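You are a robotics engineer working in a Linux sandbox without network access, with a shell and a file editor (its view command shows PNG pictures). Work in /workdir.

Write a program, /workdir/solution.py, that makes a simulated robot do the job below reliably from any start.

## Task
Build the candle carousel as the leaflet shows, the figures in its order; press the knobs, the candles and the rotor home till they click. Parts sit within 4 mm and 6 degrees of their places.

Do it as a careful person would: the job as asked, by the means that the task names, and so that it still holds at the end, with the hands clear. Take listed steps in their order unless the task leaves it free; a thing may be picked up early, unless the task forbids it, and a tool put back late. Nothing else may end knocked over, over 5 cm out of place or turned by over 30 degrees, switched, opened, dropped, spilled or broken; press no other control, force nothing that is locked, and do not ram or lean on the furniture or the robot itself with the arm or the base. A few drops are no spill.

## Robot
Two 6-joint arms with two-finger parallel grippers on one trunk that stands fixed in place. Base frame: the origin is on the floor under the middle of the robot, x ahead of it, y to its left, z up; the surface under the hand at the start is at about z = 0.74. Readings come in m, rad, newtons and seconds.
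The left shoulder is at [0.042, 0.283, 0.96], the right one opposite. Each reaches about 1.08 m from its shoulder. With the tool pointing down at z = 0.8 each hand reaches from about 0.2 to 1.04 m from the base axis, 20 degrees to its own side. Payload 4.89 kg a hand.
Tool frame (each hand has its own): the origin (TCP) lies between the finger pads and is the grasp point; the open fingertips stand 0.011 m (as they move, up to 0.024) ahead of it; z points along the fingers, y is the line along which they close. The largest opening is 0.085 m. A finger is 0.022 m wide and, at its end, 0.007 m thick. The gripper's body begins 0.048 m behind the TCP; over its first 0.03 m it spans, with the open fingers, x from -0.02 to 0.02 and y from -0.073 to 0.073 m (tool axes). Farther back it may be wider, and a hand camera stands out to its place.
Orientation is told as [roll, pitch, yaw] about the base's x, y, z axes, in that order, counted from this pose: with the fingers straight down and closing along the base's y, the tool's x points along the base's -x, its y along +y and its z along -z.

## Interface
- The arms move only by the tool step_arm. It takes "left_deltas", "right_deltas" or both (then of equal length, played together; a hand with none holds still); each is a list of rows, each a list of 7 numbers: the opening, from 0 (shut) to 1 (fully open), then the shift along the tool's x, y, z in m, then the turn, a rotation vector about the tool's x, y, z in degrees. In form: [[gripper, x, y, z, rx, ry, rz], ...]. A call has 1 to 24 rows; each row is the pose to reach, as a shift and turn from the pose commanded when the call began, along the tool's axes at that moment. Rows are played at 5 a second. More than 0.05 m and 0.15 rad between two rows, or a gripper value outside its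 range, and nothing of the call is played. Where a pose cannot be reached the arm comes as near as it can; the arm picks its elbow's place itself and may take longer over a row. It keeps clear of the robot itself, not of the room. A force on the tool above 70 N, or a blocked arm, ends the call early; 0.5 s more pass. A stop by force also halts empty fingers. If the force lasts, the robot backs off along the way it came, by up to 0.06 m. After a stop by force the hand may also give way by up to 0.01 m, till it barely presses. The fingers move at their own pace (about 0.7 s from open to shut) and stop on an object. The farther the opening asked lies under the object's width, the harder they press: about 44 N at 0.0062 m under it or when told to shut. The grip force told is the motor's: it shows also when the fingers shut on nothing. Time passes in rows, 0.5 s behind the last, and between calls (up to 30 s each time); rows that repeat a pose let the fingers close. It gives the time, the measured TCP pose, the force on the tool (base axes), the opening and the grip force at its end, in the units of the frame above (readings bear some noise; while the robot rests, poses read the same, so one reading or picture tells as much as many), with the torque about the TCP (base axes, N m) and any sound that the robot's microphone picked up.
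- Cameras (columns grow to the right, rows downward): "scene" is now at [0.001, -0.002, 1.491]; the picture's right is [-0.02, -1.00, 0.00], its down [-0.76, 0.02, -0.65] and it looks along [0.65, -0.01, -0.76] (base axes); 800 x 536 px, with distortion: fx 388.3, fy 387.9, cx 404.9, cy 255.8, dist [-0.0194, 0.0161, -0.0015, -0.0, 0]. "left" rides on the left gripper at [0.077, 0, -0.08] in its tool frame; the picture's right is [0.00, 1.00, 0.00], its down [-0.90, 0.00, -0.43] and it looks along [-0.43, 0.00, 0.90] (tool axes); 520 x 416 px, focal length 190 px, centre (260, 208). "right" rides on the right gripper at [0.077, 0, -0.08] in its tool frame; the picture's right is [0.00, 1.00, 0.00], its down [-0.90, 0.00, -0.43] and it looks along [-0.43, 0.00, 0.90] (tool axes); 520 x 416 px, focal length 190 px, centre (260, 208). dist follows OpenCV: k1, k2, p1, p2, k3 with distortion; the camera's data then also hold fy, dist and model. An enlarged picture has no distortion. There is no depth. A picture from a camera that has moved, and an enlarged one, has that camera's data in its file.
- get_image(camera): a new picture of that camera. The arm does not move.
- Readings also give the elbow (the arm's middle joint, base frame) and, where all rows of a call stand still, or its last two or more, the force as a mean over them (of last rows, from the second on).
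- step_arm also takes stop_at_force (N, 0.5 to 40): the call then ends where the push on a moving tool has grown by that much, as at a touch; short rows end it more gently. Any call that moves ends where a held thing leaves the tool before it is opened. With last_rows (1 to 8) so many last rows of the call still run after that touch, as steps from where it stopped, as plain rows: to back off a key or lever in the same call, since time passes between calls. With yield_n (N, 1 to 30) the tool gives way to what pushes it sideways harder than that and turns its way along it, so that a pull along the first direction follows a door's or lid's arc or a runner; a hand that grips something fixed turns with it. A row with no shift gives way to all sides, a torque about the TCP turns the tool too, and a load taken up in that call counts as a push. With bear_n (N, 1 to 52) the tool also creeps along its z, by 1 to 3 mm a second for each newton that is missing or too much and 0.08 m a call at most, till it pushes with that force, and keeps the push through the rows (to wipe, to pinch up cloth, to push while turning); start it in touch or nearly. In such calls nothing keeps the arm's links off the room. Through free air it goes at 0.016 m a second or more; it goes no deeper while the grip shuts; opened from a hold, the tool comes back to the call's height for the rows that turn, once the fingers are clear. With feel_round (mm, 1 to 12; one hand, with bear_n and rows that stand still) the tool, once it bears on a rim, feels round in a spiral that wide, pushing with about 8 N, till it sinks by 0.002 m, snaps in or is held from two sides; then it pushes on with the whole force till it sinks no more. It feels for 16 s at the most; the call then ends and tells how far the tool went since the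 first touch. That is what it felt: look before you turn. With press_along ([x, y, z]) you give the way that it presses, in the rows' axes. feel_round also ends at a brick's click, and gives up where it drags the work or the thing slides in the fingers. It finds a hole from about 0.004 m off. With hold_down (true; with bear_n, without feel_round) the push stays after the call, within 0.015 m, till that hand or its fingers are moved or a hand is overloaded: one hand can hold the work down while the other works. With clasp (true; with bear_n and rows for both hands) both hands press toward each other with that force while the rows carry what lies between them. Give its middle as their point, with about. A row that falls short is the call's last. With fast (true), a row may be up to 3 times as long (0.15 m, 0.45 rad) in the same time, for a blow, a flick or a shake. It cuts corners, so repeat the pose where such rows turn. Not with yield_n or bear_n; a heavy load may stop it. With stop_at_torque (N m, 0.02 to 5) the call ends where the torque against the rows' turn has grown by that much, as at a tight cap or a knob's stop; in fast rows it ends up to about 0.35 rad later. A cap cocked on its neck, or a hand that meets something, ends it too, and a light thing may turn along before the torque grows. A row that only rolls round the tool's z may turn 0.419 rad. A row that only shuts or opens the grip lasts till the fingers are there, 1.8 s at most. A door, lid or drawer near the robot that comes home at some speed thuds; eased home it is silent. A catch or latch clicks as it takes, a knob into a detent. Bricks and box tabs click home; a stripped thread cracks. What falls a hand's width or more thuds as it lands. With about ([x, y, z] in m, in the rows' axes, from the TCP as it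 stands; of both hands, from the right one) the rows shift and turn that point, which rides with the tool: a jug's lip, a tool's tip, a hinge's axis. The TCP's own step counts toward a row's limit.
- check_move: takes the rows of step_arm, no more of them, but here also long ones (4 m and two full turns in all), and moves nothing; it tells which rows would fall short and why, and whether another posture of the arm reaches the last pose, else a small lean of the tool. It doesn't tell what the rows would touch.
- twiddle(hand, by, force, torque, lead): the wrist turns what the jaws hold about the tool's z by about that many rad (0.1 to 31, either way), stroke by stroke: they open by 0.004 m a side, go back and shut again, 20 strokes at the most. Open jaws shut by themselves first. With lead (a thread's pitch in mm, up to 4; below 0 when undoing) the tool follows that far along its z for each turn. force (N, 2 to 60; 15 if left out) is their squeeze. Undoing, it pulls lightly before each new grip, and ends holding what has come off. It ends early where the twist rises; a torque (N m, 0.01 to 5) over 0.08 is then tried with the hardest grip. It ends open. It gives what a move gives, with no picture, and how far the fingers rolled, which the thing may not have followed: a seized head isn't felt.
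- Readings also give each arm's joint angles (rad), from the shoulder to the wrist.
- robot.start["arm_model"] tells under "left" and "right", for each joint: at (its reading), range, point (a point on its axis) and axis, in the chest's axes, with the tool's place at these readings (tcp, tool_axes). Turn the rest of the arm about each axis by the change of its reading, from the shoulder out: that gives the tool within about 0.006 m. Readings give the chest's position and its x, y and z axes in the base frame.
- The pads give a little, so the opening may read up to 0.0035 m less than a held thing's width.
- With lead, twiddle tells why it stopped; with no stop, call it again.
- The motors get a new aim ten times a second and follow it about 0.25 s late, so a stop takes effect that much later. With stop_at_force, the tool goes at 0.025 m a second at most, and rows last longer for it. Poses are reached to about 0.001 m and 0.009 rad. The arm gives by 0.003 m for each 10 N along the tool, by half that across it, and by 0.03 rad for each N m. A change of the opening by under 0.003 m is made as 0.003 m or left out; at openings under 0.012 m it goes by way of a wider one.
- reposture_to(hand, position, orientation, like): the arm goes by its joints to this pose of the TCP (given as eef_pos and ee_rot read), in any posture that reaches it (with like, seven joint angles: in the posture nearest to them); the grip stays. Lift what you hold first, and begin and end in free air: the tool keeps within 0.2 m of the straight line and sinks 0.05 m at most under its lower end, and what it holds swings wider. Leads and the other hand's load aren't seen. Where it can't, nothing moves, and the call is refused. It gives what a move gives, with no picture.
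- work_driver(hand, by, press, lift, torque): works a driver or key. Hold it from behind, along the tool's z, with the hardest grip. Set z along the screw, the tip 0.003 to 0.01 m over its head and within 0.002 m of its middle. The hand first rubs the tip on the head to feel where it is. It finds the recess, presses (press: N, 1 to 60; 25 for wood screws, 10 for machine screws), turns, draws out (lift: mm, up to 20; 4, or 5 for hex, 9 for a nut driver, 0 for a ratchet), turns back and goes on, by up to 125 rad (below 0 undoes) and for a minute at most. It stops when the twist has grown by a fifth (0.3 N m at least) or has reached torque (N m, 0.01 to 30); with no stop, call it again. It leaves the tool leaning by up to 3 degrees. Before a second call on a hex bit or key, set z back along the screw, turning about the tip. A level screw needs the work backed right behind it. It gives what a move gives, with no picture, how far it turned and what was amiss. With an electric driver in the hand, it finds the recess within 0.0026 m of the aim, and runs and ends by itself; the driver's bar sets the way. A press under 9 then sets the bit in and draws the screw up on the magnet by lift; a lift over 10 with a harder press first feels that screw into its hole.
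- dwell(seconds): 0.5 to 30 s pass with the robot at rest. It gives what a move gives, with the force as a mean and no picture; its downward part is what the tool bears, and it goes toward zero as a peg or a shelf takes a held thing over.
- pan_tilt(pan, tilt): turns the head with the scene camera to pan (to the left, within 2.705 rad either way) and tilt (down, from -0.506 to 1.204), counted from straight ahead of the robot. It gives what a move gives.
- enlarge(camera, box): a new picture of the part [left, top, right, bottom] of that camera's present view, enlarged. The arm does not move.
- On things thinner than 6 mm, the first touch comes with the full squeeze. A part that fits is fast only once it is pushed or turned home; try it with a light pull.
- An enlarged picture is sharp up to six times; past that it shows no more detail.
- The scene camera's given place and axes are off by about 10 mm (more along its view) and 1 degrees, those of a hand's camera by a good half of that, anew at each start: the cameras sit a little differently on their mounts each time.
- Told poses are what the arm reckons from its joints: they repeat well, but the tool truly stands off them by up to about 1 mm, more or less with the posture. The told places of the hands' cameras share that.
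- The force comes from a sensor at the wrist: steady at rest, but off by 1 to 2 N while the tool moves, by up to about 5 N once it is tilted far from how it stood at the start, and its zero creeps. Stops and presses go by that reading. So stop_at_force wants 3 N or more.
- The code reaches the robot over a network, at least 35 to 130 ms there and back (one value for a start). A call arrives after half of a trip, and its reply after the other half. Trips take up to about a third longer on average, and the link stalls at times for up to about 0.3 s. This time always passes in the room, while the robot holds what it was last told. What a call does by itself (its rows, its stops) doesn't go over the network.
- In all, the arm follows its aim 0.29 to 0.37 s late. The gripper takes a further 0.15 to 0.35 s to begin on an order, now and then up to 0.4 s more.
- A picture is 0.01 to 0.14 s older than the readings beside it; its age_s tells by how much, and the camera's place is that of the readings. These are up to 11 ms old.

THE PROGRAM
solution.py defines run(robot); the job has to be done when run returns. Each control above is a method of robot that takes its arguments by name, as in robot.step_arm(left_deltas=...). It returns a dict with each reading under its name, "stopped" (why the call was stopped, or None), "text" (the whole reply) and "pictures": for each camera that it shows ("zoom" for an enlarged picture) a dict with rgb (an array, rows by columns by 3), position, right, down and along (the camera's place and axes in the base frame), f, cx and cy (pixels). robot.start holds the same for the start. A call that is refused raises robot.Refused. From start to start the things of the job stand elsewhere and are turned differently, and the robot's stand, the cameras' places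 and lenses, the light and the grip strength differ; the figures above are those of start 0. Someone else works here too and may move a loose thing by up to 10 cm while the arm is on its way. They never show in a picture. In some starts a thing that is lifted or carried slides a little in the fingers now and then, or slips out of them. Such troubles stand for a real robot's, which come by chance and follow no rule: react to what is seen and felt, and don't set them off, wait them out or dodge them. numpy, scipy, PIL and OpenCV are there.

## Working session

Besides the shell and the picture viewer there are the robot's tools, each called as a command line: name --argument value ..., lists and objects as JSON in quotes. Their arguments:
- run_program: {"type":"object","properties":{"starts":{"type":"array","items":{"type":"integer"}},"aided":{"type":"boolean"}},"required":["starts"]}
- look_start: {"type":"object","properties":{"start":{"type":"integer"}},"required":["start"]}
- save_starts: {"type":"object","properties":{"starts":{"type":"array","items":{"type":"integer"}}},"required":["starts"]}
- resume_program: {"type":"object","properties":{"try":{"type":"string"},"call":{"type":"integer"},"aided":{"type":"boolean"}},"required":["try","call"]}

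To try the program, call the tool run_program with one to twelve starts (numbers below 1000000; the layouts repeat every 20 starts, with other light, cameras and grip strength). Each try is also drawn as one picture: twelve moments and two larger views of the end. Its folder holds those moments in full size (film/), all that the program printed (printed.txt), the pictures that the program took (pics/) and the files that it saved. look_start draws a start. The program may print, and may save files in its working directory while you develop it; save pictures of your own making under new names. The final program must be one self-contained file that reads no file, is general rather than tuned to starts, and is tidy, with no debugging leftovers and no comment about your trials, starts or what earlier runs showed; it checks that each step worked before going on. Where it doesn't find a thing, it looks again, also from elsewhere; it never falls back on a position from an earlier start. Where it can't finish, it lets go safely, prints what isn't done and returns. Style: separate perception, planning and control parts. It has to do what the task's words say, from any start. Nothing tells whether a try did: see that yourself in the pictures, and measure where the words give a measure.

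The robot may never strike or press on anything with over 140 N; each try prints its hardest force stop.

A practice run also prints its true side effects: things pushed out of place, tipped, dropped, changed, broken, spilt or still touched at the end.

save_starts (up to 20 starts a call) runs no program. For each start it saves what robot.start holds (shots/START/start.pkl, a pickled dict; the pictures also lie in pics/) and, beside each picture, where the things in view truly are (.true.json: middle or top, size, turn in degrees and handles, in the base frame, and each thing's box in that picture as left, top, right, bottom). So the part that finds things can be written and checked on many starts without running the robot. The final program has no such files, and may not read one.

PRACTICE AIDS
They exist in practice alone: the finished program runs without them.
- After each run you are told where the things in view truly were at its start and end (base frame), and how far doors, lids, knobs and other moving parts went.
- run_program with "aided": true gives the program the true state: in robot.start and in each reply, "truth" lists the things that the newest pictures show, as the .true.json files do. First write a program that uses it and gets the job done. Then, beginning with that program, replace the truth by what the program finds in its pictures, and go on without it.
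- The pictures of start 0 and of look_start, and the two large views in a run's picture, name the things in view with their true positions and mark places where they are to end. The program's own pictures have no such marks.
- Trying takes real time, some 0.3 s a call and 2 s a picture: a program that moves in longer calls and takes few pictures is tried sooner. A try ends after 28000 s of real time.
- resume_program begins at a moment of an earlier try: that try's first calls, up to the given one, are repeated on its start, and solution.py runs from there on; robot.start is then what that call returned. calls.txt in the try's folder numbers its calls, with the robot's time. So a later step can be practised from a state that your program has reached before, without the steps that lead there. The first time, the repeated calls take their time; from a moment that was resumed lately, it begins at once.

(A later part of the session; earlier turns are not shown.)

```bash
cd /workdir && cat src/arm.py src/skills.py
```

```text
from planner import *
# ======================================================================================
# Control, part 1: one arm.
# ======================================================================================

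FULL_OPENING = 0.085
ROWS_PER_CALL = 24
SIDE_GIVE = 0.2 * MM


class Trouble(Exception):
    """Something did not go as planned, so that the step has to be tried anew; `part` is a loose part to look for."""

    def __init__(self, message, part=None):
        super().__init__(message)
        self.part = part


class Slip(Trouble):
    """A part has left the fingers."""


class Arm:
    """Plays paths, keeps track of the commanded pose (`aim`) and of what it holds, and takes pictures.

    target: the pose at which it is about to take or put in a part; failed_at: the targets at which that failed;
    misses: the failures since it took its load.
    """

    def __init__(self, robot, name):
        self.robot, self.name = robot, name
        self.clicked, self.bias, self.pictures = False, np.zeros(3), 0
        self.read(robot.start)
        self.aim, self.opening = self.pose, FULL_OPENING
        self.kinematics = Kinematics(robot.start["arm_model"][name], np.array(robot.start["chest position"]))
        self.camera = Camera(robot.start["pictures"][name], self.pose)
        self.load = self.load_width = self.taken_from = None
        self.parked, self.target, self.failed_at, self.misses = False, None, [], 0

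    @property
    def effort(self):
        return 0.3 * self.parked

    @property
    def carried(self):
        """The load where it is now."""
        return Thing(self.load.kind, self.pose @ self.load.pose)

    def read(self, reply):
        axes = Rotation.from_euler("xyz", reply[f"{self.name}_ee_rot"]).as_matrix() @ tool_axes(0)
        self.pose = make_pose(reply[f"{self.name}_eef_pos"] + self.bias, axes)
        self.force = np.array(reply[f"{self.name}_wrist_force"])
        self.width = reply[f"{self.name}_width"]
        for sound in re.findall(r"snap|click|pop", str(reply.get("heard"))):
            self.clicked = sound != "pop"

    def deltas(self, poses):
        steps = [inverse(self.aim) @ pose for pose in poses]
        rows = [[self.opening / FULL_OPENING, *step[:3, 3], *turn_vector(step[:3, :3]) / DEG] for step in steps]
        return {f"{self.name}_deltas": np.array(rows).tolist()}

    def play(self, poses, **options):
        """Plays one row for each pose; tells whether all of them ran."""
        for first in range(0, len(poses), ROWS_PER_CALL):
            chunk = poses[first:first + ROWS_PER_CALL]
            try:
                reply = self.robot.step_arm(**self.deltas(chunk), **options)
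            except self.robot.Refused as refusal:
                raise Trouble(f"a move was refused ({refusal})") from refusal
            self.read(reply)
            felt = reply["stopped"] and "as much as was asked" in reply["stopped"]
            self.aim = self.got_to(chunk[-1]) if felt else self.pose if reply["stopped"] else chunk[-1]
            if self.load and (self.width < 0.45 * self.load_width or "left the tool" in str(reply["stopped"])):
                part, self.load = self.carried, None
                raise Slip(f"the {part.kind.name} slipped out of the fingers", part)
            if reply["stopped"]:
                return False
        return True

    def got_to(self, end):
        """The pose on the way from the aim to `end` that the tool has come to."""
        run = (end - self.aim)[:3, 3]
        return between(self.aim, end, (self.pose - self.aim)[:3, 3] @ run / max(run @ run, 1e-12))

    def move(self, *corners, stride=0.04):
        """Moves through free air and comes to rest."""
        arrived = self.play(rows_along([self.aim, *corners], stride) + [corners[-1]])
        miss = np.linalg.norm((self.pose - self.aim)[:3, 3])
        self.aim = between(self.aim, self.pose, 0.25 if miss < 2 * MM else 1.0)
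        if not arrived or miss > 5 * MM:
            raise Trouble("the arm did not arrive")

    def feel(self, goal, stride, force):
        """Moves straight toward a pose till something pushes back; tells whether it got there."""
        before, way = self.force, unit((goal - self.aim)[:3, 3])
        arrived = self.play(rows_along([self.aim, goal], stride, stride / 0.1), stop_at_force=force)
        return arrived and (before - self.force) @ way < force / 2

    def steady(self, goal, point):
        """Nudges the tool so that a point that rides with it comes nearer to where the goal has it."""
        for _ in range(2):
            miss = transform(goal, point) - transform(self.pose, point)
            if np.hypot(*miss[:2]) > 0.45 * MM:
                self.play([shifted(self.aim, 0.8 * miss * (1, 1, 0.5))])

    def sink(self, way, limit):
        """Goes this far in small steps, giving way to side forces; tells whether it did so against less than `limit`."""
        before, end, along = self.force, self.pose[:3, 3] + way, unit(way)
        for _ in range(12):
            push = self.force - before
            if -push @ along > limit:
                break
            if (end - self.pose[:3, 3]) @ along < 0.7 * MM:
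                return True
            side = push - (push @ along) * along
            self.play([shifted(self.aim, along * min(1.5 * MM, way @ along) + side * SIDE_GIVE * (np.linalg.norm(side) > 1))])
        return False

    def set_fingers(self, opening):
        self.opening = opening
        self.play([self.aim])

    def view(self, box, through_load=False):
        """An enlarged picture. The told places of tool and camera differ by a fixed bias, which is averaged out here."""
        picture = self.robot.enlarge(camera=self.name, box=box)["pictures"]["zoom"]
        view = View(picture, self.camera, self.width, None if through_load else self.load)
        self.pictures += 1
        change = (view.tool - self.pose)[:3, 3] / self.pictures
        self.bias, self.pose, self.aim = self.bias + change, shifted(self.pose, change), shifted(self.aim, change)
        return view

    def look_at(self, points, room, through_load=False):
        return self.view(self.camera.box_around(self.pose, points, room), through_load)
from arm import *
# ======================================================================================
# Control, part 2: getting about and looking.
# ======================================================================================

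SURVEY_HEIGHT = 1.15
SURVEY_STOPS = ((0.47, 0.36, -20, 0), (0.76, 0.36, 5, 10), (0.80, 0.08, 30, 12), (0.62, 0.15, 75, 0), (0.50, 0.05, 15, 0))
SURVEY_BOXES = ([20, 0, 307, 230], [213, 0, 500, 230])
PARKING_PLACE = np.array([0.38, 0.62, 1.2])

# Ways to look at a spot: the hand's yaw and tilt (degrees), and where the spot is from the camera (m, tool axes).
CALIBRATION_LOOKS = ((-60, 20, (-0.03, 0, 0.2)), (0, 0, (-0.025, 0, 0.17)), (0, 35, (-0.035, 0, 0.24)),
                     (60, 10, (-0.025, 0, 0.17)), (120, 20, (-0.03, 0, 0.2)))
INSPECTION_LOOKS = ((-70, 25, (-0.04, 0, 0.26)), (-10, 40, (-0.04, 0, 0.26)), (50, 35, (-0.04, 0, 0.26)),
                    (110, 25, (-0.04, 0, 0.26)), (0, -20, (0.04, 0, 0.26)))
CLOSE_LOOKS = ((-90, 20, (-0.04, 0, 0.18)), (0, 20, (-0.04, 0, 0.18)), (90, 20, (-0.04, 0, 0.18)),
               (0, -35, (0.02, 0, 0.18)))
ALL_ROUND_LOOKS = ((0, 30, (-0.04, 0, 0.28)), (0, 0, (-0.04, 0.17, 0.25)), (0, -15, (0.05, 0, 0.27)),
                   (0, 0, (-0.04, -0.17, 0.25)))


class Lookout:
    """Moves the arms through the room, one at a time, and keeps the scene up to date."""

    def __init__(self, robot):
        self.arms = [Arm(robot, "right"), Arm(robot, "left")]
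        self.scene, self.ready, self.surveys, self.just_inspected = None, False, 0, False

    @property
    def sidestep(self):
        """A shift that differs from one survey to the next, so that each looks from elsewhere."""
        return np.array([0.62, 0.41, 0]) * self.surveys % 1 * (-0.05, 0.05, 0)

    def room(self, arm):
        opening = arm.width if arm.load else arm.opening
        return Room(self.scene.obstacles(), self.scene.floor, arm.kinematics, opening, arm.load, self.scene.headroom)

    def travel(self, arm, goal):
        for other in self.arms:
            if other is not arm:
                self.park(other)
        route = self.room(arm).route(arm.aim, goal)
        if route is None:
            raise Trouble("there is no clear route")
        arm.parked = False
        arm.move(*route)

    def park(self, arm):
        if not arm.parked:
            place = make_pose(PARKING_PLACE * (1, arm.kinematics.side, 1), tool_axes(0))
            route = self.room(arm).route(arm.aim, place) if self.scene else None
            arm.move(*(route or [at_height(arm.aim, max(SURVEY_HEIGHT, arm.aim[2, 3]))] * 3 + [place]))
            arm.parked = True

    def survey(self):
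        """Views that cover the table, from high above it."""
        views, shift = [], self.sidestep
        self.surveys += 1
        for arm, other in (self.arms[::-1], self.arms):
            self.park(other)
            if self.scene:
                self.park(arm)
            arm.opening, arm.parked, side = FULL_OPENING, False, arm.kinematics.side
            arm.move(at_height(arm.aim, max(SURVEY_HEIGHT, arm.aim[2, 3])))
            for x, y, yaw, tilt in SURVEY_STOPS:
                arm.move(make_pose(((x, y, SURVEY_HEIGHT) + shift) * (1, side, 1), tool_axes(side * yaw * DEG, tilt * DEG)))
                views += [arm.view(box) for box in SURVEY_BOXES]
        return views

    def look_around(self, arm, points, looks):
        """Views of some points from several sides, each from as near as there is room."""
        views, middle = [], (points.min(axis=0) + points.max(axis=0)) / 2
        if not arm.load:
            arm.set_fingers(FULL_OPENING)
        room = self.room(arm)
        for yaw, tilt, sight in looks:
            axes = tool_axes(-arm.kinematics.side * yaw * DEG, tilt * DEG)
            for scale in np.arange(1, 2, 0.15):
                tool = make_pose(middle - axes @ (arm.camera.mount[:3, 3] + scale * np.array(sight)), axes)
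                if room.is_roomy(tool) and room.route(arm.aim, tool):
                    self.travel(arm, tool)
                    views.append(arm.look_at(points, 5 * MM))
                    break
        return views

    def look_about(self, arm, place, radius):
        """Wide views of the table around a place."""
        middle = np.r_[place[:2], self.scene.floor] + self.sidestep
        return self.look_around(arm, middle + circle(radius, 0), ALL_ROUND_LOOKS)

    def look_over(self, arm, tool, rise, *sights):
        """Goes to the lookout over a tool pose; gives it, and views of each (points, room) from both its sides."""
        lookouts = self.room(arm).lookouts(tool, rise)
        if lookouts is None:
            raise Trouble("there is no room to look")
        top, (first, second) = lookouts
        self.travel(arm, first)
        views = [arm.look_at(*sight) for sight in sights]
        arm.move(second)
        return top, views + [arm.look_at(*sight) for sight in sights]

    def get_ready(self):
        """Finds the base and the parts, and the true mounts of both cameras."""
        views = self.survey()
        base = find_base([arm.camera for arm in self.arms], views)
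        if base is None:
            raise Trouble("the base was not found")
        self.scene = Scene(base)
        self.scene.take_stock(views)
        for arm in self.arms:
            seen = recalibrate(self.look_around(arm, base.cloud, CALIBRATION_LOOKS), base)
            if seen.quality < 0.7:
                raise Trouble("the close views of the base do not agree")
            self.scene.move(None, seen.pose)
        self.ready = True

    def measure_build(self, steps, views):
        """Measures the base and the parts of these steps; they must be found, unless an inspection has just done so."""
        if self.scene.measure_base(views) is False and not self.just_inspected:
            raise Trouble("the base is not where it was")
        for step in steps:
            if self.scene.measure_built(step, views) is False and not self.just_inspected:
                raise Trouble(f"the {step.kind.name} is not where it was put")
        self.just_inspected = False


# ======================================================================================
# Control, part 3: taking parts and putting them in.
# ======================================================================================

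TOUCH_FORCE, SEAT_FORCE, GRIP_PRESS_FORCE, TOP_PRESS_FORCE = 4, 6, 30, 50
LIGHT_PUSH, GUIDING_PUSH = 1.4, 6
HOVER, HOPS, MISSES_PER_GRIP = 2.5 * MM, 16, 3

# How far outside its peg a figure is aimed, try by try: a peg that is pushed down swings outward, into the hole.
OUTWARD_AIMS = np.array([0.9, 0.9, 1.8, 0.2, 2.6, 1.3]) * MM


def supports_of(step):
    """The steps whose parts show where this step's part has to go."""
    if step.kind is CROSSBAR:
        return [SPINDLE_STEP, *POST_STEPS]
    return [SPINDLE_STEP, TURNTABLE_STEP] if step.host is TURNTABLE_STEP else [step.host] * bool(step.host)


def tool_for(arm, pose, goal, height=0.0):
    """The tool's pose with its load this high over a pose, and turned about its axis to be most like `goal`."""
    spin = heading((inverse(pose) @ goal)[:3, 0])
    if arm.load.kind is CROSSBAR:
        spin -= wrap(spin, np.pi)
    return pose @ upright(UP * height, spin) @ inverse(arm.load.pose)


class Builder(Lookout):
    def build(self, step):
        """Does one step of the leaflet, or what is left of it, and checks the result."""
        if step not in self.scene.built:
            transfer = self.fetch(step)
            self.put_in(transfer.arm, step, transfer.goal)
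            self.check(transfer.arm, step)
        if step.clicks and step not in self.scene.pressed:
            self.check(self.press_from_above(step), step)

    # ---- taking and setting down

    def fetch(self, step):
        """Gets a part for this step into a hand, held so that it can be put in; gives the way to its seat."""
        stagings = 0
        for _ in range(6):
            arm = next((arm for arm in self.arms if arm.load), None)
            if arm:
                promising = arm.load.kind is step.kind and arm.misses < MISSES_PER_GRIP
                transfer = promising and TransferPlanner([arm], self.scene, arm.carried).to_seat(step)
                if transfer:
                    return transfer
                self.put_away(arm)
            parts = [part for part in self.scene.loose if part.kind is step.kind]
            if not parts:
                raise Trouble(f"no {step.kind.name} was found", next(iter(self.scene.last_seen(step.kind)), None))
            transfer = least_awkward(self.plan(part, step, stagings) for part in parts)
            if transfer is None:
                raise Trouble(f"there is no way to get at the {step.kind.name}", parts[0])
            if self.take(transfer) and not transfer.to_seat:
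                self.set_down(transfer.arm, transfer.goal)
                stagings += 1
        raise Trouble(f"the {step.kind.name} could not be taken")

    def plan(self, part, step, stagings):
        """A transfer of a part straight to its seat, or first to an open place if it is awkward to get at; or None."""
        planner = TransferPlanner(self.arms, self.scene, part)
        direct, may_stage = planner.to_seat(step), stagings < 1 + (lies(part.pose) and not stays_lying(part))
        if direct and (direct.cost < AWKWARD or not may_stage):
            return direct
        return min(filter(None, (direct, planner.to_open_place(step))), key=lambda each: each.cost, default=None)

    def take(self, transfer):
        """Looks at a part from close by and takes it; tells False if it lies too far off for this transfer."""
        scene, part, arm, grasp = self.scene, transfer.part, transfer.arm, transfer.grasp
        arm.opening, arm.target = grasp.opening, part.pose @ grasp.pick
        top, views = self.look_over(arm, arm.target, LOOK_RISE, (part.cloud, 12 * MM))
        others = scene.near(part.middle, 0.2, part)
        seen = measure_resting(part, views, others, scene.floor)
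        if seen.quality < SEEN:
            scene.refuted.append(part.middle)
            raise Trouble(f"the {part.kind.name} is not where it was", part)
        moved, part.pose = drift(part.kind, part.pose, seen.pose), seen.pose
        if moved > 4 * MM:
            return False
        self.reach_for(arm, part, part.pose @ grasp.pick, top)
        last_view = arm.look_at(part.cloud, 5 * MM)
        if fit(part, [last_view], table_freedom(part, MM), others=others).quality < 0.6 * seen.quality:
            raise Trouble(f"the {part.kind.name} has been moved", part)
        part.pose = fit(part, [*views, last_view], table_freedom(part, MM), others=others).pose
        self.grip(arm, part, grasp)
        arm.feel(shifted(arm.aim, 0.025 * (UP if lies(part.pose) else part.pose[:3, 2])), 5 * MM, 12)
        return True

    def reach_for(self, arm, part, pick, top):
        """Brings the open fingers down around a part; if it lies, they may touch what it lies on."""
        arm.move(at_height(pick, top[2, 3]))
        if not arm.feel(pick, 5 * MM, TOUCH_FORCE):
            if not lies(part.pose) or (arm.pose - pick)[2, 3] > 4 * MM:
                raise Trouble("the fingers met something", part)
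            arm.play([at_height(pick, arm.pose[2, 3] + 1 * MM)])

    def grip(self, arm, part, grasp):
        arm.set_fingers(0)
        if abs(arm.width - grasp.width) > 3.5 * MM:
            arm.set_fingers(grasp.opening)
            raise Trouble(f"the fingers missed the {part.kind.name}", part)
        self.scene.loose.remove(part)
        arm.load_width, arm.target, arm.misses = arm.width, None, 0
        pads = transform(inverse(part.pose) @ arm.pose, UP * 15 * MM)
        held = Thing(part.kind, inverse(arm.pose) @ part.pose)
        arm.load = Thing(part.kind, settled_in_hand(held, UP * np.clip(pads[2], 0, part.kind.height)))
        arm.load = measure_gripped(arm.load, arm.look_at(arm.carried.cloud, 5 * MM, through_load=True))
        arm.taken_from = arm.carried.pose

    def check_load(self, arm):
        """Looks whether the part has slid in the fingers, and allows for it; tells by how much.

        If it has slid out of sight, it will be set down and taken anew.
        """
        before, seen = arm.load, measure_held(arm.load, arm.look_at(arm.carried.cloud, 10 * MM, through_load=True))
        if seen.quality < 0.45:
            arm.misses = MISSES_PER_GRIP
            return np.inf
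        arm.load = seen
        return drift(before.kind, before.pose, seen.pose)

    def let_go(self, arm, push=0.0):
        """Eases off till the arm gives by `push` at most, opens a little and draws off; gives the part as it was left."""
        arm.play([at_height(arm.aim, max(arm.aim[2, 3], arm.pose[2, 3] - push))])
        part, arm.load, arm.target = arm.carried, None, None
        arm.set_fingers(arm.width + RELEASE_PLAY)
        arm.move(shifted(arm.aim, -0.06 * arm.aim[:3, 2] if part.kind is TURNTABLE else UP * 0.03), stride=0.01)
        return part

    def set_down(self, arm, goal):
        self.travel(arm, shifted(goal @ inverse(arm.load.pose), UP * LOOK_RISE))
        self.check_load(arm)
        tool = goal @ inverse(arm.load.pose)
        arm.move(shifted(tool, UP * 0.03))
        arm.feel(shifted(tool, UP * 4 * MM), 5 * MM, TOUCH_FORCE)
        arm.feel(shifted(tool, -UP * 3 * MM), 1 * MM, TOUCH_FORCE)
        part = self.let_go(arm)
        self.scene.loose.insert(0, part)
        if lies(part.pose) and part.kind is not KNOB:
            self.scene.confirm(part, self.look_around(arm, part.cloud, CLOSE_LOOKS))

    def put_away(self, arm):
        """Sets the load down in an open place, or else where it was taken from."""
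        transfer = TransferPlanner([arm], self.scene, arm.carried).to_open_place()
        self.set_down(arm, transfer.goal if transfer else arm.taken_from)

    # ---- putting in

    def put_in(self, arm, step, goal):
        """Brings the held part over its seat, turned like `goal`, lowers it home and lets it go."""
        scene, arm.target = self.scene, goal @ inverse(arm.load.pose)
        gates, _ = gates_of(scene, step)
        top, views = self.look_over(arm, arm.target, rise_for(step), (scene.build_cloud, 5 * MM),
                                    (transform(*gates[0])[None], 25 * MM))
        self.measure_build(supports_of(step), views)
        near = tool_for(arm, gates_of(scene, step)[0][0][0], goal, 0.015)
        arm.move(at_height(near, top[2, 3]), near, stride=0.02)
        if self.check_load(arm) > 3 * MM:
            raise Trouble(f"the {step.kind.name} slid in the fingers")
        arm.clicked = False
        if step in FIGURE_STEPS:
            self.watch_peg(arm, step, views)
            self.lower_figure(arm, step, goal)
        else:
            self.lower(arm, step, goal)
        scene.built[step] = self.let_go(arm, 3 * MM * step.clicks)
        if step in FIGURE_STEPS:
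            scene.built[step].pose = scene.seat(step)
        if step.clicks and arm.clicked:
            scene.pressed[step] = True

    def lower(self, arm, step, goal):
        """Lowers a part through its gates till it is felt to sit; presses it if it is to click."""
        (gates, seat), aside = gates_of(self.scene, step), np.zeros(3)
        for gate, point in gates:
            aside = self.thread(arm, goal, gate, point, aside, LIGHT_PUSH if step.kind in (TURNTABLE, CROSSBAR) else GUIDING_PUSH)
        seat = shifted(seat, aside)
        if arm.feel(tool_for(arm, seat, goal, 2.5 * MM), 3 * MM, SEAT_FORCE):
            arm.feel(tool_for(arm, seat, goal, -4 * MM), 1 * MM, SEAT_FORCE)
        if step.clicks:
            self.press(arm, GRIP_PRESS_FORCE, 2 * MM)
        if (inverse(seat) @ arm.carried.pose)[2, 3] > min(0.6 * step.depth, 8) * MM:
            raise Trouble(f"the {step.kind.name} does not go down")

    def thread(self, arm, goal, gate, point, expected, push):
        """Feels a point of the part past a tip or a mouth, trying aside if it catches; gives how far aside.

        A crossbar that catches may swing between the pads at a push too light to be felt, so it is watched.
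        """
        search, way = HoleSearch(expected), -gate[:3, 2] * (HOVER + 3.5 * MM)
        for _ in range(HOPS):
            aside = search.best_spot()
            above = tool_for(arm, shifted(gate, aside), goal, HOVER)
            free = arm.feel(above, 3 * MM, TOUCH_FORCE)
            if free:
                arm.steady(above, transform(arm.load.pose, point))
            start, free = arm.aim, free and arm.sink(way, push)
            search.rule_out(transform(arm.carried.pose, point) - transform(gate, point))
            if not (arm.load.kind is CROSSBAR and self.check_load(arm) > 2 * MM) and free:
                return aside + np.cross(unit(way), np.cross((arm.aim - start)[:3, 3], unit(way)))
            arm.play([at_height(arm.aim, above[2, 3] + 0.5 * MM)])
        raise Trouble(f"the {arm.load.kind.name} does not go in")

    def lower_figure(self, arm, step, goal):
        """Lowers a figure onto its peg. The turntable gives way to a push too light to be felt, so it is watched."""
        for outward in OUTWARD_AIMS:
            for height in (5 * MM, HOVER):
                seat = self.scene.seat(step)
                seat = shifted(seat, outward * unit(seat[:3, 3] - transform(self.scene.built[step.host].pose, 6 * MM * UP)))
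                above = tool_for(arm, seat, goal, PEG.height + height)
                arm.move(above, stride=5 * MM)
                tipped = self.watch_peg(arm, step)
            arm.steady(above, arm.load.pose[:3, 3])
            rest, free, gap = min(tipped, 0.7 * MM), True, np.inf
            while free and gap > 1.6 * MM:
                free = arm.sink(-seat[:3, 2] * 1.25 * MM, LIGHT_PUSH)
                sunk = rest - self.watch_peg(arm, step)
                gap = (inverse(self.scene.seat(step)) @ arm.carried.pose)[2, 3]
                free &= sunk < (1.5 if gap > PEG.height - 1.2 * MM else 3) * MM
            if gap < 6 * MM:
                return self.ease_down(arm, step, min(gap, 1.6 * MM))
            arm.move(at_height(arm.aim, above[2, 3] + 3 * MM), stride=2 * MM)
            self.watch_peg(arm, step)
        raise Trouble(f"the {step.kind.name} does not go on its peg")

    def ease_down(self, arm, step, gap):
        """Lets the turntable take a figure's weight gently: if it swung over by itself, it might topple."""
        scene, turntable = self.scene, self.scene.built[TURNTABLE_STEP]
        swing = tipping(scene, [each for each in FIGURE_STEPS if each is step or each in scene.built])
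        arm.move(swing @ shifted(arm.aim, -turntable.pose[:3, 2] * (gap - 0.5 * MM)), stride=1 * MM)
        scene.move(SPINDLE_STEP, swing @ scene.built[SPINDLE_STEP].pose)
        self.watch_peg(arm, step)

    def watch_peg(self, arm, step, earlier_views=()):
        tipped = self.scene.measure_peg(step, [*earlier_views, arm.look_at(self.scene.built[step.host].cloud, 5 * MM)])
        if tipped is None:
            raise Trouble("the turntable is not where it was")
        return tipped

    def press(self, arm, force, travel):
        """Pushes straight down, a little harder each time, till it clicks or that force or travel is reached."""
        lowest = arm.pose[2, 3] - travel
        for _ in range(20):
            if arm.clicked or arm.force[2] > force or arm.pose[2, 3] < lowest:
                return
            arm.play(rows_along([arm.aim, shifted(arm.aim, -UP * 1.5 * MM)], 1.01 * MM))

    def press_from_above(self, step):
        """Presses a part home with the shut fingertips; gives the arm that did it."""
        found = TransferPlanner(self.arms, self.scene, self.scene.built[step]).onto_top()
        if found is None:
            raise Trouble(f"there is no room to press the {step.kind.name}")
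        arm, tool = found
        arm.opening, arm.clicked = 0.0, False
        self.travel(arm, shifted(tool, UP * 0.02))
        arm.feel(shifted(tool, -UP * 4 * MM), 2 * MM, TOUCH_FORCE)
        self.press(arm, TOP_PRESS_FORCE, 10 * MM)
        self.scene.pressed[step] = arm.clicked
        arm.move(shifted(tool, UP * 0.015), stride=0.01)
        return arm

    def check(self, arm, step):
        """Looks whether the part of this step is home."""
        scene = self.scene
        _, views = self.look_over(arm, arm.aim, 0.025, (scene.build_cloud, 5 * MM), (scene.built[step].cloud, 10 * MM))
        self.measure_build([each for each in supports_of(step) if each is not BEARING_STEP], views)
        found = scene.measure_built(step, views, proud=True)
        if not (found and scene.is_home(step) or found is not False and scene.pressed.get(step)):
            raise Trouble(f"the {step.kind.name} is not home")
        scene.settle(step)
```

```bash
cd /workdir && cat src/geometry.py src/kinematics.py src/job.py src/leaflet.py src/parts.py
```

```text
import functools
import itertools
import re
from collections import Counter
from dataclasses import dataclass, replace

import cv2
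import numpy as np
from scipy import ndimage
from scipy.spatial import cKDTree
from scipy.spatial.transform import Rotation

# ======================================================================================
# Geometry. Poses are 4 x 4 matrices; lengths are in metres and angles in radians.
# ======================================================================================

MM = 1e-3
DEG = np.pi / 180
UP = np.array([0.0, 0.0, 1.0])
END_OVER_END = np.diag([1.0, -1.0, -1.0])


def make_pose(position=(0, 0, 0), axes=None):
    pose = np.eye(4)
    pose[:3, 3] = position
    if axes is not None:
        pose[:3, :3] = axes
    return pose


def turn(vector):
    return cv2.Rodrigues(np.asarray(vector, float))[0]


def turn_vector(axes):
    return Rotation.from_matrix(axes).as_rotvec()


def about_z(angle):
    return turn([0, 0, angle])


def inverse(pose):
    return make_pose(-pose[:3, :3].T @ pose[:3, 3], pose[:3, :3].T)


def transform(pose, points):
    return np.asarray(points) @ pose[:3, :3].T + pose[:3, 3]


def shifted(pose, shift):
    return make_pose(pose[:3, 3] + shift, pose[:3, :3])


def nudged(pose, step):
    """The pose shifted by step[:3] and turned about its own origin by step[3:]."""
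    return make_pose(pose[:3, 3] + step[:3], turn(step[3:]) @ pose[:3, :3])


def offset(start, end):
    """The step that nudges one pose into another."""
    return np.r_[end[:3, 3] - start[:3, 3], turn_vector(end[:3, :3] @ start[:3, :3].T)]


def between(start, end, share):
    return nudged(start, share * offset(start, end))


def unit(vector):
    return vector / np.maximum(np.linalg.norm(vector, axis=-1, keepdims=True), 1e-12)


def heading(vector):
    return np.arctan2(vector[1], vector[0])


def wrap(angle, period=2 * np.pi):
    return (angle + period / 2) % period - period / 2


def lean_of(pose):
    return np.arccos(np.clip(pose[2, 2], -1, 1))


def lies(pose):
    return lean_of(pose) > 45 * DEG


def stands_on_head(pose):
    return lean_of(pose) > 135 * DEG


def upright(position, yaw=0.0):
    return make_pose(position, about_z(yaw))


def tool_axes(yaw, tilt=0.0):
    """Fingers down, tipped by `tilt` toward the heading `yaw`; the camera trails behind."""
    return about_z(yaw) @ turn([0, -tilt, 0]) @ np.diag([-1.0, 1.0, -1.0])
from scene import *
# ======================================================================================
# Planning, part 1: the arm's postures.
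# ======================================================================================

# Beyond these joint angles, or with its wrist nearer to the trunk, an arm may meet the robot itself.
SELF_CLEAR_LIMITS = (0.87, np.inf, 2.65, 4.1, np.inf, np.inf)
TRUNK_ROOM = 0.2


class Kinematics:
    """Elbow-up postures of one arm, measured from the model that the robot tells."""

    def __init__(self, model, chest):
        points, axes = np.array(model["point"]) + chest, np.array(model["axis"])
        self.root, self.side = points[0], np.sign(points[0, 1])
        self.upper_arm, self.forearm = (np.linalg.norm(np.cross(points[b] - points[a], axes[1]))
                                        for a, b in ((1, 3), (3, 4)))
        self.offset, self.shoulder = ((points[joint] - points[0]) @ axes[1] for joint in (6, 1))
        self.wrist = abs((points[6] - points[5]) @ axes[5])
        self.tool = abs((model["tcp"] + chest - points[5]) @ axes[6])
        self.limits = np.delete(np.array(model["range"]), 2, axis=0) + (0.12, -0.12)
        self.limits[:, 1] = np.minimum(self.limits[:, 1], SELF_CLEAR_LIMITS)

    def posture(self, pose):
        """Joint angles and points along the middle of the links for a tool pose, or None if out of reach."""
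        along = pose[:3, 2]
        centre = pose[:3, 3] - self.tool * along
        span = np.linalg.norm((centre - self.root)[:2])
        if span < 2 * abs(self.offset) or np.hypot(*centre[:2]) < TRUNK_ROOM:
            return None
        azimuth = heading(centre - self.root) - np.arcsin(self.offset / span)
        ahead, across = about_z(azimuth).T[:2]
        if abs(along @ across) > 0.82:
            return None
        swivel = unit(np.cross(along, across))
        wrist = centre - self.wrist * swivel - self.offset * across
        out, rise = (wrist - self.root) @ ahead, (wrist - self.root)[2]
        cosine = (out ** 2 + rise ** 2 - self.upper_arm ** 2 - self.forearm ** 2) / (2 * self.upper_arm * self.forearm)
        if abs(cosine) > 0.97:
            return None
        bend = np.arccos(cosine)
        lift = np.arctan2(out, rise) - np.arctan2(self.forearm * np.sin(bend), self.upper_arm + self.forearm * cosine)
        joints = np.array([-self.side * azimuth, lift, bend, lift + bend + np.arctan2(swivel[2], swivel @ ahead),
                           np.arccos(-self.side * along @ across),
                           -self.side * np.arctan2(swivel @ pose[:3, 1], -swivel @ pose[:3, 0])])
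        if np.any(joints < self.limits[:, 0]) or np.any(joints > self.limits[:, 1]):
            return None
        elbow = self.root + self.upper_arm * (np.sin(lift) * ahead + np.cos(lift) * UP)
        inward = np.sign(self.offset) * across
        knee = centre - self.wrist * swivel
        beside = self.shoulder * across - 0.015 * UP
        links = [(self.root + beside, elbow + beside, 14), (elbow, wrist, 14), (wrist - 0.03 * inward, knee, 7),
                 (knee - 0.035 * swivel, centre, 6), (centre - 0.035 * along, centre + 0.06 * along, 4)]
        return joints, np.vstack([np.linspace(*link) for link in links])

    def leeway(self, joints):
        """How far a posture is from the nearest limit."""
        return min((joints - self.limits[:, 0]).min(), (self.limits[:, 1] - joints).min(), joints[2] - 0.25)
from skills import *
# ======================================================================================
# The job: the leaflet step by step, with a fresh look at everything whenever a step fails.
# ======================================================================================

TRIES_PER_STEP = 10


class Job(Builder):
    @property
    def working_arm(self):
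        return max(self.arms, key=lambda arm: (bool(arm.load), not arm.parked))

    @property
    def open_steps(self):
        return self.scene.open_steps if self.ready else LEAFLET

    def draw_back(self, arm):
        """Takes the hand, with its load, slowly up and out of the work; from the rim of its reach, inward as well."""
        tops = self.room(arm).tops(arm.aim)
        if not tops:
            arm.feel(at_height(arm.aim, max(SURVEY_HEIGHT - 0.05, arm.aim[2, 3])), 5 * MM, 15)
            middle = make_pose((0.55, 0.25 * arm.kinematics.side, SURVEY_HEIGHT), tool_axes(hand_angles(arm.aim)[0]))
            arm.feel(between(arm.aim, middle, 0.4), 5 * MM, 15)
        elif tops[0][2, 3] > arm.aim[2, 3]:
            arm.feel(tops[0], 5 * MM, 15)

    def inspect(self, arm):
        """Looks at the build from all round and strikes the steps whose parts are not home; gives the views."""
        scene = self.scene
        for _ in range(2):
            views = self.look_around(arm, scene.build_cloud, INSPECTION_LOOKS)
            if scene.measure_base(views):
                scene.review_build(views)
                self.just_inspected = True
                return views
            scene.find_base(self.look_about(arm, scene.base.middle, 0.22))
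        raise Trouble("the base was not found")

    def recover(self, trouble):
        """Takes a fresh look at the build and, unless a part is in hand, at the table."""
        arm, scene = self.working_arm, self.scene
        if isinstance(trouble, Slip):
            scene.lose(trouble.part)
            scene.lose(Thing(trouble.part.kind, arm.taken_from))
            arm.set_fingers(arm.load_width + RELEASE_PLAY)
        elif arm.target is not None:
            arm.failed_at.append(arm.target)
        arm.target, arm.misses = None, arm.misses + 1
        self.draw_back(arm)
        views = self.look_about(arm, trouble.part.middle, 0.15) if trouble.part else []
        views += self.inspect(arm)
        if not arm.load and (scene.wanted or trouble.part):
            for part in scene.take_stock(views + self.survey()):
                scene.confirm(part, self.look_closely(part))
            scene.close_search()

    def look_closely(self, part):
        """Views of a part from all round, by the arm on its side."""
        arm = max(self.arms, key=lambda arm: arm.kinematics.side * part.middle[1])
        return self.look_around(arm, part.cloud, CLOSE_LOOKS)

    def work(self):
        """Builds till an inspection finds all parts home, or till a step has failed too often."""
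        failures, trouble = Counter(), None
        while max(failures.values(), default=0) < TRIES_PER_STEP:
            try:
                if not self.ready:
                    self.get_ready()
                elif trouble:
                    self.recover(trouble)
                while self.open_steps:
                    self.build(self.open_steps[0])
                self.inspect(self.working_arm)
                if not self.open_steps:
                    return
                raise Trouble("not all parts are home")
            except Trouble as newest:
                print(f"Trouble: {newest}.")
                failures[next(iter(self.open_steps), None)] += 1
                trouble = newest

    def finish(self):
        """Sets down what is still in hand, takes both hands clear, and tells what is left to do."""
        for arm in self.arms * 3:
            try:
                if arm.load:
                    self.put_away(arm)
                self.park(arm)
            except Trouble as trouble:
                print(f"Trouble: {trouble}.")
        left = ", ".join(step.kind.name for step in self.open_steps)
        print(f"Not done: {left}." if left else "The carousel is built.")


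def run(robot):
    job = Job(robot)
    job.work()
    job.finish()
from parts import *
# ======================================================================================
# The leaflet's steps, in their order.
# ======================================================================================


@dataclass(eq=False)
class Step:
    """One part going onto its host (an earlier step; None for the base).

    place: where its foot ends in the host's frame, and depth: how far it slides to get there (mm).
    """
    kind: Kind
    host: "Step"
    place: tuple
    depth: float
    clicks: bool = False


BEARING_STEP = Step(BEARING, None, (0, 0, 18.4), 6.1)
SPINDLE_STEP = Step(SPINDLE, BEARING_STEP, (0, 0, 5), 13)
TURNTABLE_STEP = Step(TURNTABLE, SPINDLE_STEP, (0, 0, 22), 153)
FIGURE_STEPS = [Step(kind, TURNTABLE_STEP, (*PEG_PLACES[peg], 6), 10) for kind, peg in ((GNOME, 1), (SNOWMAN, 0), (FIR, 2))]
POST_STEPS = [Step(POST, None, (*place, 18.4), 13.4) for place in SOCKET_PLACES]
CROSSBAR_STEP = Step(CROSSBAR, None, (0, 0, 144.4), 22)
KNOB_STEPS = [Step(KNOB, post, (0, 0, 136), 12, clicks=True) for post in POST_STEPS]
CANDLE_STEPS = [Step(CANDLE, None, (*place, 18.4), 12.7, clicks=True) for place in CUP_PLACES]
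ROTOR_STEP = Step(ROTOR, SPINDLE_STEP, (0, 0, 163), 12, clicks=True)

LEAFLET = [BEARING_STEP, SPINDLE_STEP, TURNTABLE_STEP, *FIGURE_STEPS, *POST_STEPS, CROSSBAR_STEP,
           *KNOB_STEPS, *CANDLE_STEPS, ROTOR_STEP]
from shapes import *
# ======================================================================================
# The kit: shapes and colours of its parts (mm, origin under the middle of the foot).
# ======================================================================================


@dataclass(eq=False)
class Kind:
    """A sort of thing.

    marks: (colour, points in mm); margins: (colour, points that lack it); symmetry: how often it repeats
    in a turn, 0 if it is round; wheel: round as a whole, so that only details show how it is turned;
    telltale: where the two ends look alike, the height of the spot that marks the top and the radius around it.
    """
    name: str
    solids: list
    marks: list
    margins: tuple = ()
    symmetry: int = 0
    wheel: bool = False
    telltale: tuple = ()

    def __post_init__(self):
        self.cloud = np.vstack([solid.surface(max(4 * MM, solid.reach / 25)) for solid in self.solids])
        self.radius = np.hypot(*self.cloud[:, :2].T).max()
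        self.height = self.cloud[:, 2].max()
        self.middle = UP * self.height / 2
        self.length = max(self.height, 2 * self.radius)
        self.hull = Block(self.cloud.min(axis=0) / MM, self.cloud.max(axis=0) / MM)
        self.colour, self.core = (self.marks[0][0], self.marks[0][1].mean(axis=0) * MM) if self.marks else ("white", None)


def circle(radius, height, count=8, phase=0.0):
    angle = phase + np.arange(count) * 2 * np.pi / count
    return np.c_[radius * np.cos(angle), radius * np.sin(angle), np.full(count, float(height))]


def column(radius, *heights):
    return np.vstack([circle(radius, height, 6) for height in heights])


def patch(xs, ys, height):
    return np.array([(x, y, height) for x in xs for y in ys], float)


def tube(outer, inner, low, high, at=(0, 0)):
    return Lathe([(outer, low), (outer, high)], [(outer, high), (inner, high)], (inner, low, high), at)


def blade(angle):
    pitch = about_z(angle) @ turn([BLADE_PITCH, 0, 0])
    corners = np.array([(13, -4.2, 0), (70, -16, 0), (76, 0, 0), (70, 16, 0), (13, 4.2, 0)]) * MM
    return Vane(corners @ pitch.T + UP * 12 * MM, 1.5 * MM)


BLADE_PITCH = 28 * DEG
SOCKET_PLACES = np.array([(74, 0), (-74, 0)])
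CUP_PLACES = np.array([(52.7, 62.8), (-52.7, 62.8), (-52.7, -62.8), (52.7, -62.8)])
PEG_PLACES = circle(36, 0, 3, 30 * DEG)[:, :2]
RACK_FLOOR = 5
RACK_PLACES = {"spindle": [(0, 0)], "post": [(-69, 0), (69, 0)],
               "candle": [(-69, 51.5), (-23, 51.5), (23, 51.5), (69, 51.5)]}

BASE = Kind(
    "base",
    [Lathe([(99.8, 0), (99.8, 14.7), (96, 18.4)], [(96, 18.4)]), tube(14.45, 10.95, 18.4, 24.5),
     *(tube(11.3, 6.3, 18.4, 31.8, place) for place in SOCKET_PLACES),
     *(tube(10.8, 7.65, 18.4, 31.1, place) for place in CUP_PLACES)],
    [("walnut", np.vstack([circle(35, 18), circle(58, 18, 12), circle(94, 18, 16)]))],
    ("walnut", circle(116, 10, 16)), symmetry=2, wheel=True)
BEARING = Kind(
    "bearing",
    [Lathe([(9, 0), (10, 1), (10, 17), (9, 18)], [(4.85, 18)], (4.0, 5, 18))],
    [("white", column(6.5, 6, 15))], ("white", np.vstack([circle(17, 9), circle(4, 34, 4)])), telltale=(18, 7))
SPINDLE = Kind(
    "spindle",
    [Lathe([(1.2, 0), (3, 2), (3, 174), (2, 175)], [(2, 175)]), Lathe([(8, 15), (8, 21)], [(8, 21)])],
    [("brass", circle(5.5, 18)), ("white", column(1, 45, 70, 95, 120, 145, 168)[::3])], ("brass", circle(15, 18)))
TURNTABLE = Kind(
    "turntable",
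    [Lathe([(51.9, 0), (51.9, 5.2), (51.3, 6)], [(51.3, 6)]), tube(8.8, 3.8, 6, 24),
     *(Lathe([(2.9, 6), (2.9, 15), (2, 16)], [(2, 16)], at=place) for place in PEG_PLACES)],
    [("pale", np.vstack([circle(25, 6), circle(46, 6, 16)]))], ("pale", circle(61, 3, 16)), symmetry=3, wheel=True)
PEG = Kind("peg", [Lathe([(2.9, 0), (2.9, 9), (2, 10)], [(2.9, 0), (2, 10)])], [])
GNOME = Kind(
    "gnome",
    [Lathe([(10.8, 0), (11.9, 1), (11.8, 12.5), (8, 28), (6.3, 30), (7.4, 32), (7.5, 36.5), (5.8, 40), (0.9, 52)],
           [(6.3, 30), (5.8, 40)])],
    [("red", np.vstack([column(8, 5, 14), column(1.5, 44)]))], ("red", circle(19, 10)))
SNOWMAN = Kind(
    "snowman",
    [Lathe([(10.2, 0), (12, 3), (12, 15), (7.4, 22.7), (9, 27.3), (8.8, 32), (7, 37), (8.9, 37), (8.9, 38.6),
            (6, 38.6), (6, 47)], [(6, 47)])],
    [("white", column(9, 5, 12)), ("black", column(3, 43))], ("white", circle(19, 10)))
FIR = Kind(
    "fir",
    [Lathe([(11, 0), (11.9, 1), (11.9, 11.2), (8.4, 21.2), (10.4, 21.9), (5.6, 34.4), (7.4, 34.9), (0.9, 52)])],
    [("green", np.vstack([column(8, 5, 14), column(3, 28), column(1.5, 42)]))], ("green", circle(19, 10)))
POST = Kind(
    "post",
    [Lathe([(5, 0), (6, 1), (6, 14), (7.8, 14), (8.9, 19.5), (6.9, 26), (8.3, 47), (8.1, 75), (7.8, 98), (6.6, 115),
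            (8.4, 123), (7.4, 126), (3.95, 126), (3.95, 147), (3, 148)], [(3, 148)])],
    [("beech", np.vstack([column(3, 5, 35, 60, 85, 118), column(1, 143)]))],
    ("beech", np.vstack([circle(15, 35), circle(15, 110), circle(3, -8, 4), circle(3, 156, 4)])))
CROSSBAR = Kind(
    "crossbar",
    [Block((-88, -12, 0), (88, 12, 10)),
     *(Lathe([(radius, 9.9), (radius, 10)], [(radius, 10)], at=(x, 0))
       for x, radius in ((-74, 4.8), (0, 4.4), (74, 4.8)))],
    [("walnut", patch((-83, -55, -20, 20, 55, 83), (-7, 7), 8))],
    ("walnut", np.vstack([patch((-70, -25, 25, 70), (-22, 22), 5), patch((-97, 97), (-5, 5), 5)])), symmetry=2)
KNOB = Kind(
    "knob",
    [Lathe([(8, 0), (9, 1), (9, 15), (6.5, 20), (2, 25)], [(4.5, 0)], (4, 0, 13))],
    [("red", np.vstack([column(6, 4, 13), column(1.5, 21)]))],
    ("red", np.vstack([circle(15, 8), circle(12, 23), circle(4, -7, 4), circle(3, 32, 4)])))
CANDLE = Kind(
    "candle",
    [Lathe([(6, 0), (7, 1), (7, 63), (4, 66)], [(4, 66)])],
    [("red", column(3.5, 5, 22, 40, 59))],
    ("red", np.vstack([circle(14, 22), circle(14, 52), circle(3, -7, 4), circle(3, 74, 4)])), telltale=(70, 3))
ROTOR = Kind(
    "rotor",
    [Lathe([(13, 0), (14, 1), (14, 20), (7.9, 22), (7.9, 38), (4, 42)], [(14, 20), (4, 42), (3.6, 0)], (3.4, 0, 15)),
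     *(blade(k * np.pi / 4) for k in range(8))],
    [("walnut", np.vstack([column(9, 18), column(4, 34)]))], ("walnut", circle(30, 14, 16)), symmetry=8, wheel=True)
RACK = Kind(
    "rack",
    [Block((-90, -20, 0), (90, 72, 20))],
    [("pale", patch((-82, -45, 0, 45, 82), (-13, 25, 66), 20)),
     ("red", np.array([(x, y, z) for x, y in RACK_PLACES["candle"] for z in (35, 60)]))],
    ("pale", np.vstack([patch((-60, 0, 60), (-32, 84), 10), patch((-102, 102), (0, 50), 10)])), symmetry=1)

# The room that the spindle may lean into as long as no crossbar holds it, and that which the figures go round in.
SWAY = Kind("sway", [Lathe([(5, 30), (19, 175)])], [])
ROUND = Kind("round", [Lathe([(48, 6), (48, 21), (45, 44), (42, 53), (37, 58)])], [])

# A leaflet stand: a plate, and a sheet that leans back along x from the plate's front edge.
STAND_PLATE = Block((-95, -210, 0), (95, 210, 3))
STAND_SHEET = Block((-2, -210, 0), (2, 210, 299), make_pose((-95 * MM, 0, 4 * MM), turn([0, 30 * DEG, 0])))
STAND = Kind("leaflet stand", [STAND_PLATE, STAND_SHEET], [], symmetry=1)

CAMERA_PLACE = np.array([0.077, 0, -0.08])
CAMERA_BLOCKS = [Block((63, -17, -118), (102, 17, -80)), Block((30, -7, -128), (70, 7, -100))]


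def finger_reach(opening):
    """How far the fingertips stand ahead of the TCP: they swing on 57 mm links."""
    sine = (opening / 2 - 5.3 * MM) / (57.15 * MM)
    return 24 * MM - 57.15 * MM * (0.9957 - np.sqrt(1 - sine ** 2))


@functools.lru_cache(64)
def hand_blocks(opening):
    """The gripper as (block, wanted extra room) in the tool frame."""
    half, tip = opening / 2 / MM, finger_reach(opening) / MM
    knuckle = 66 + 7 * opening / 0.085
    blocks = [(Block((-20, -41, -96), (20, 41, -47)), 3 * MM),
              (Block((-55, -17, -120), (-30, 17, -79)), 4 * MM),
              *((block, 5 * MM) for block in CAMERA_BLOCKS)]
    for side in (-1, 1):
        blocks += [(Block((-11, side * half, tip - 38), (11, side * (half + 7.5), tip)), 0.0),
                   (Block((-11, side * (half + 6), tip - 42), (11, side * (half + 13.5), tip - 6)), 0.0),
                   (Block((-18, side * (half + 1), -60), (18, side * (half + 37), tip - 41)), 2 * MM),
                   (Block((-15, side * 30, -96), (15, side * knuckle, tip - 66)), 3 * MM)]
    return blocks
```

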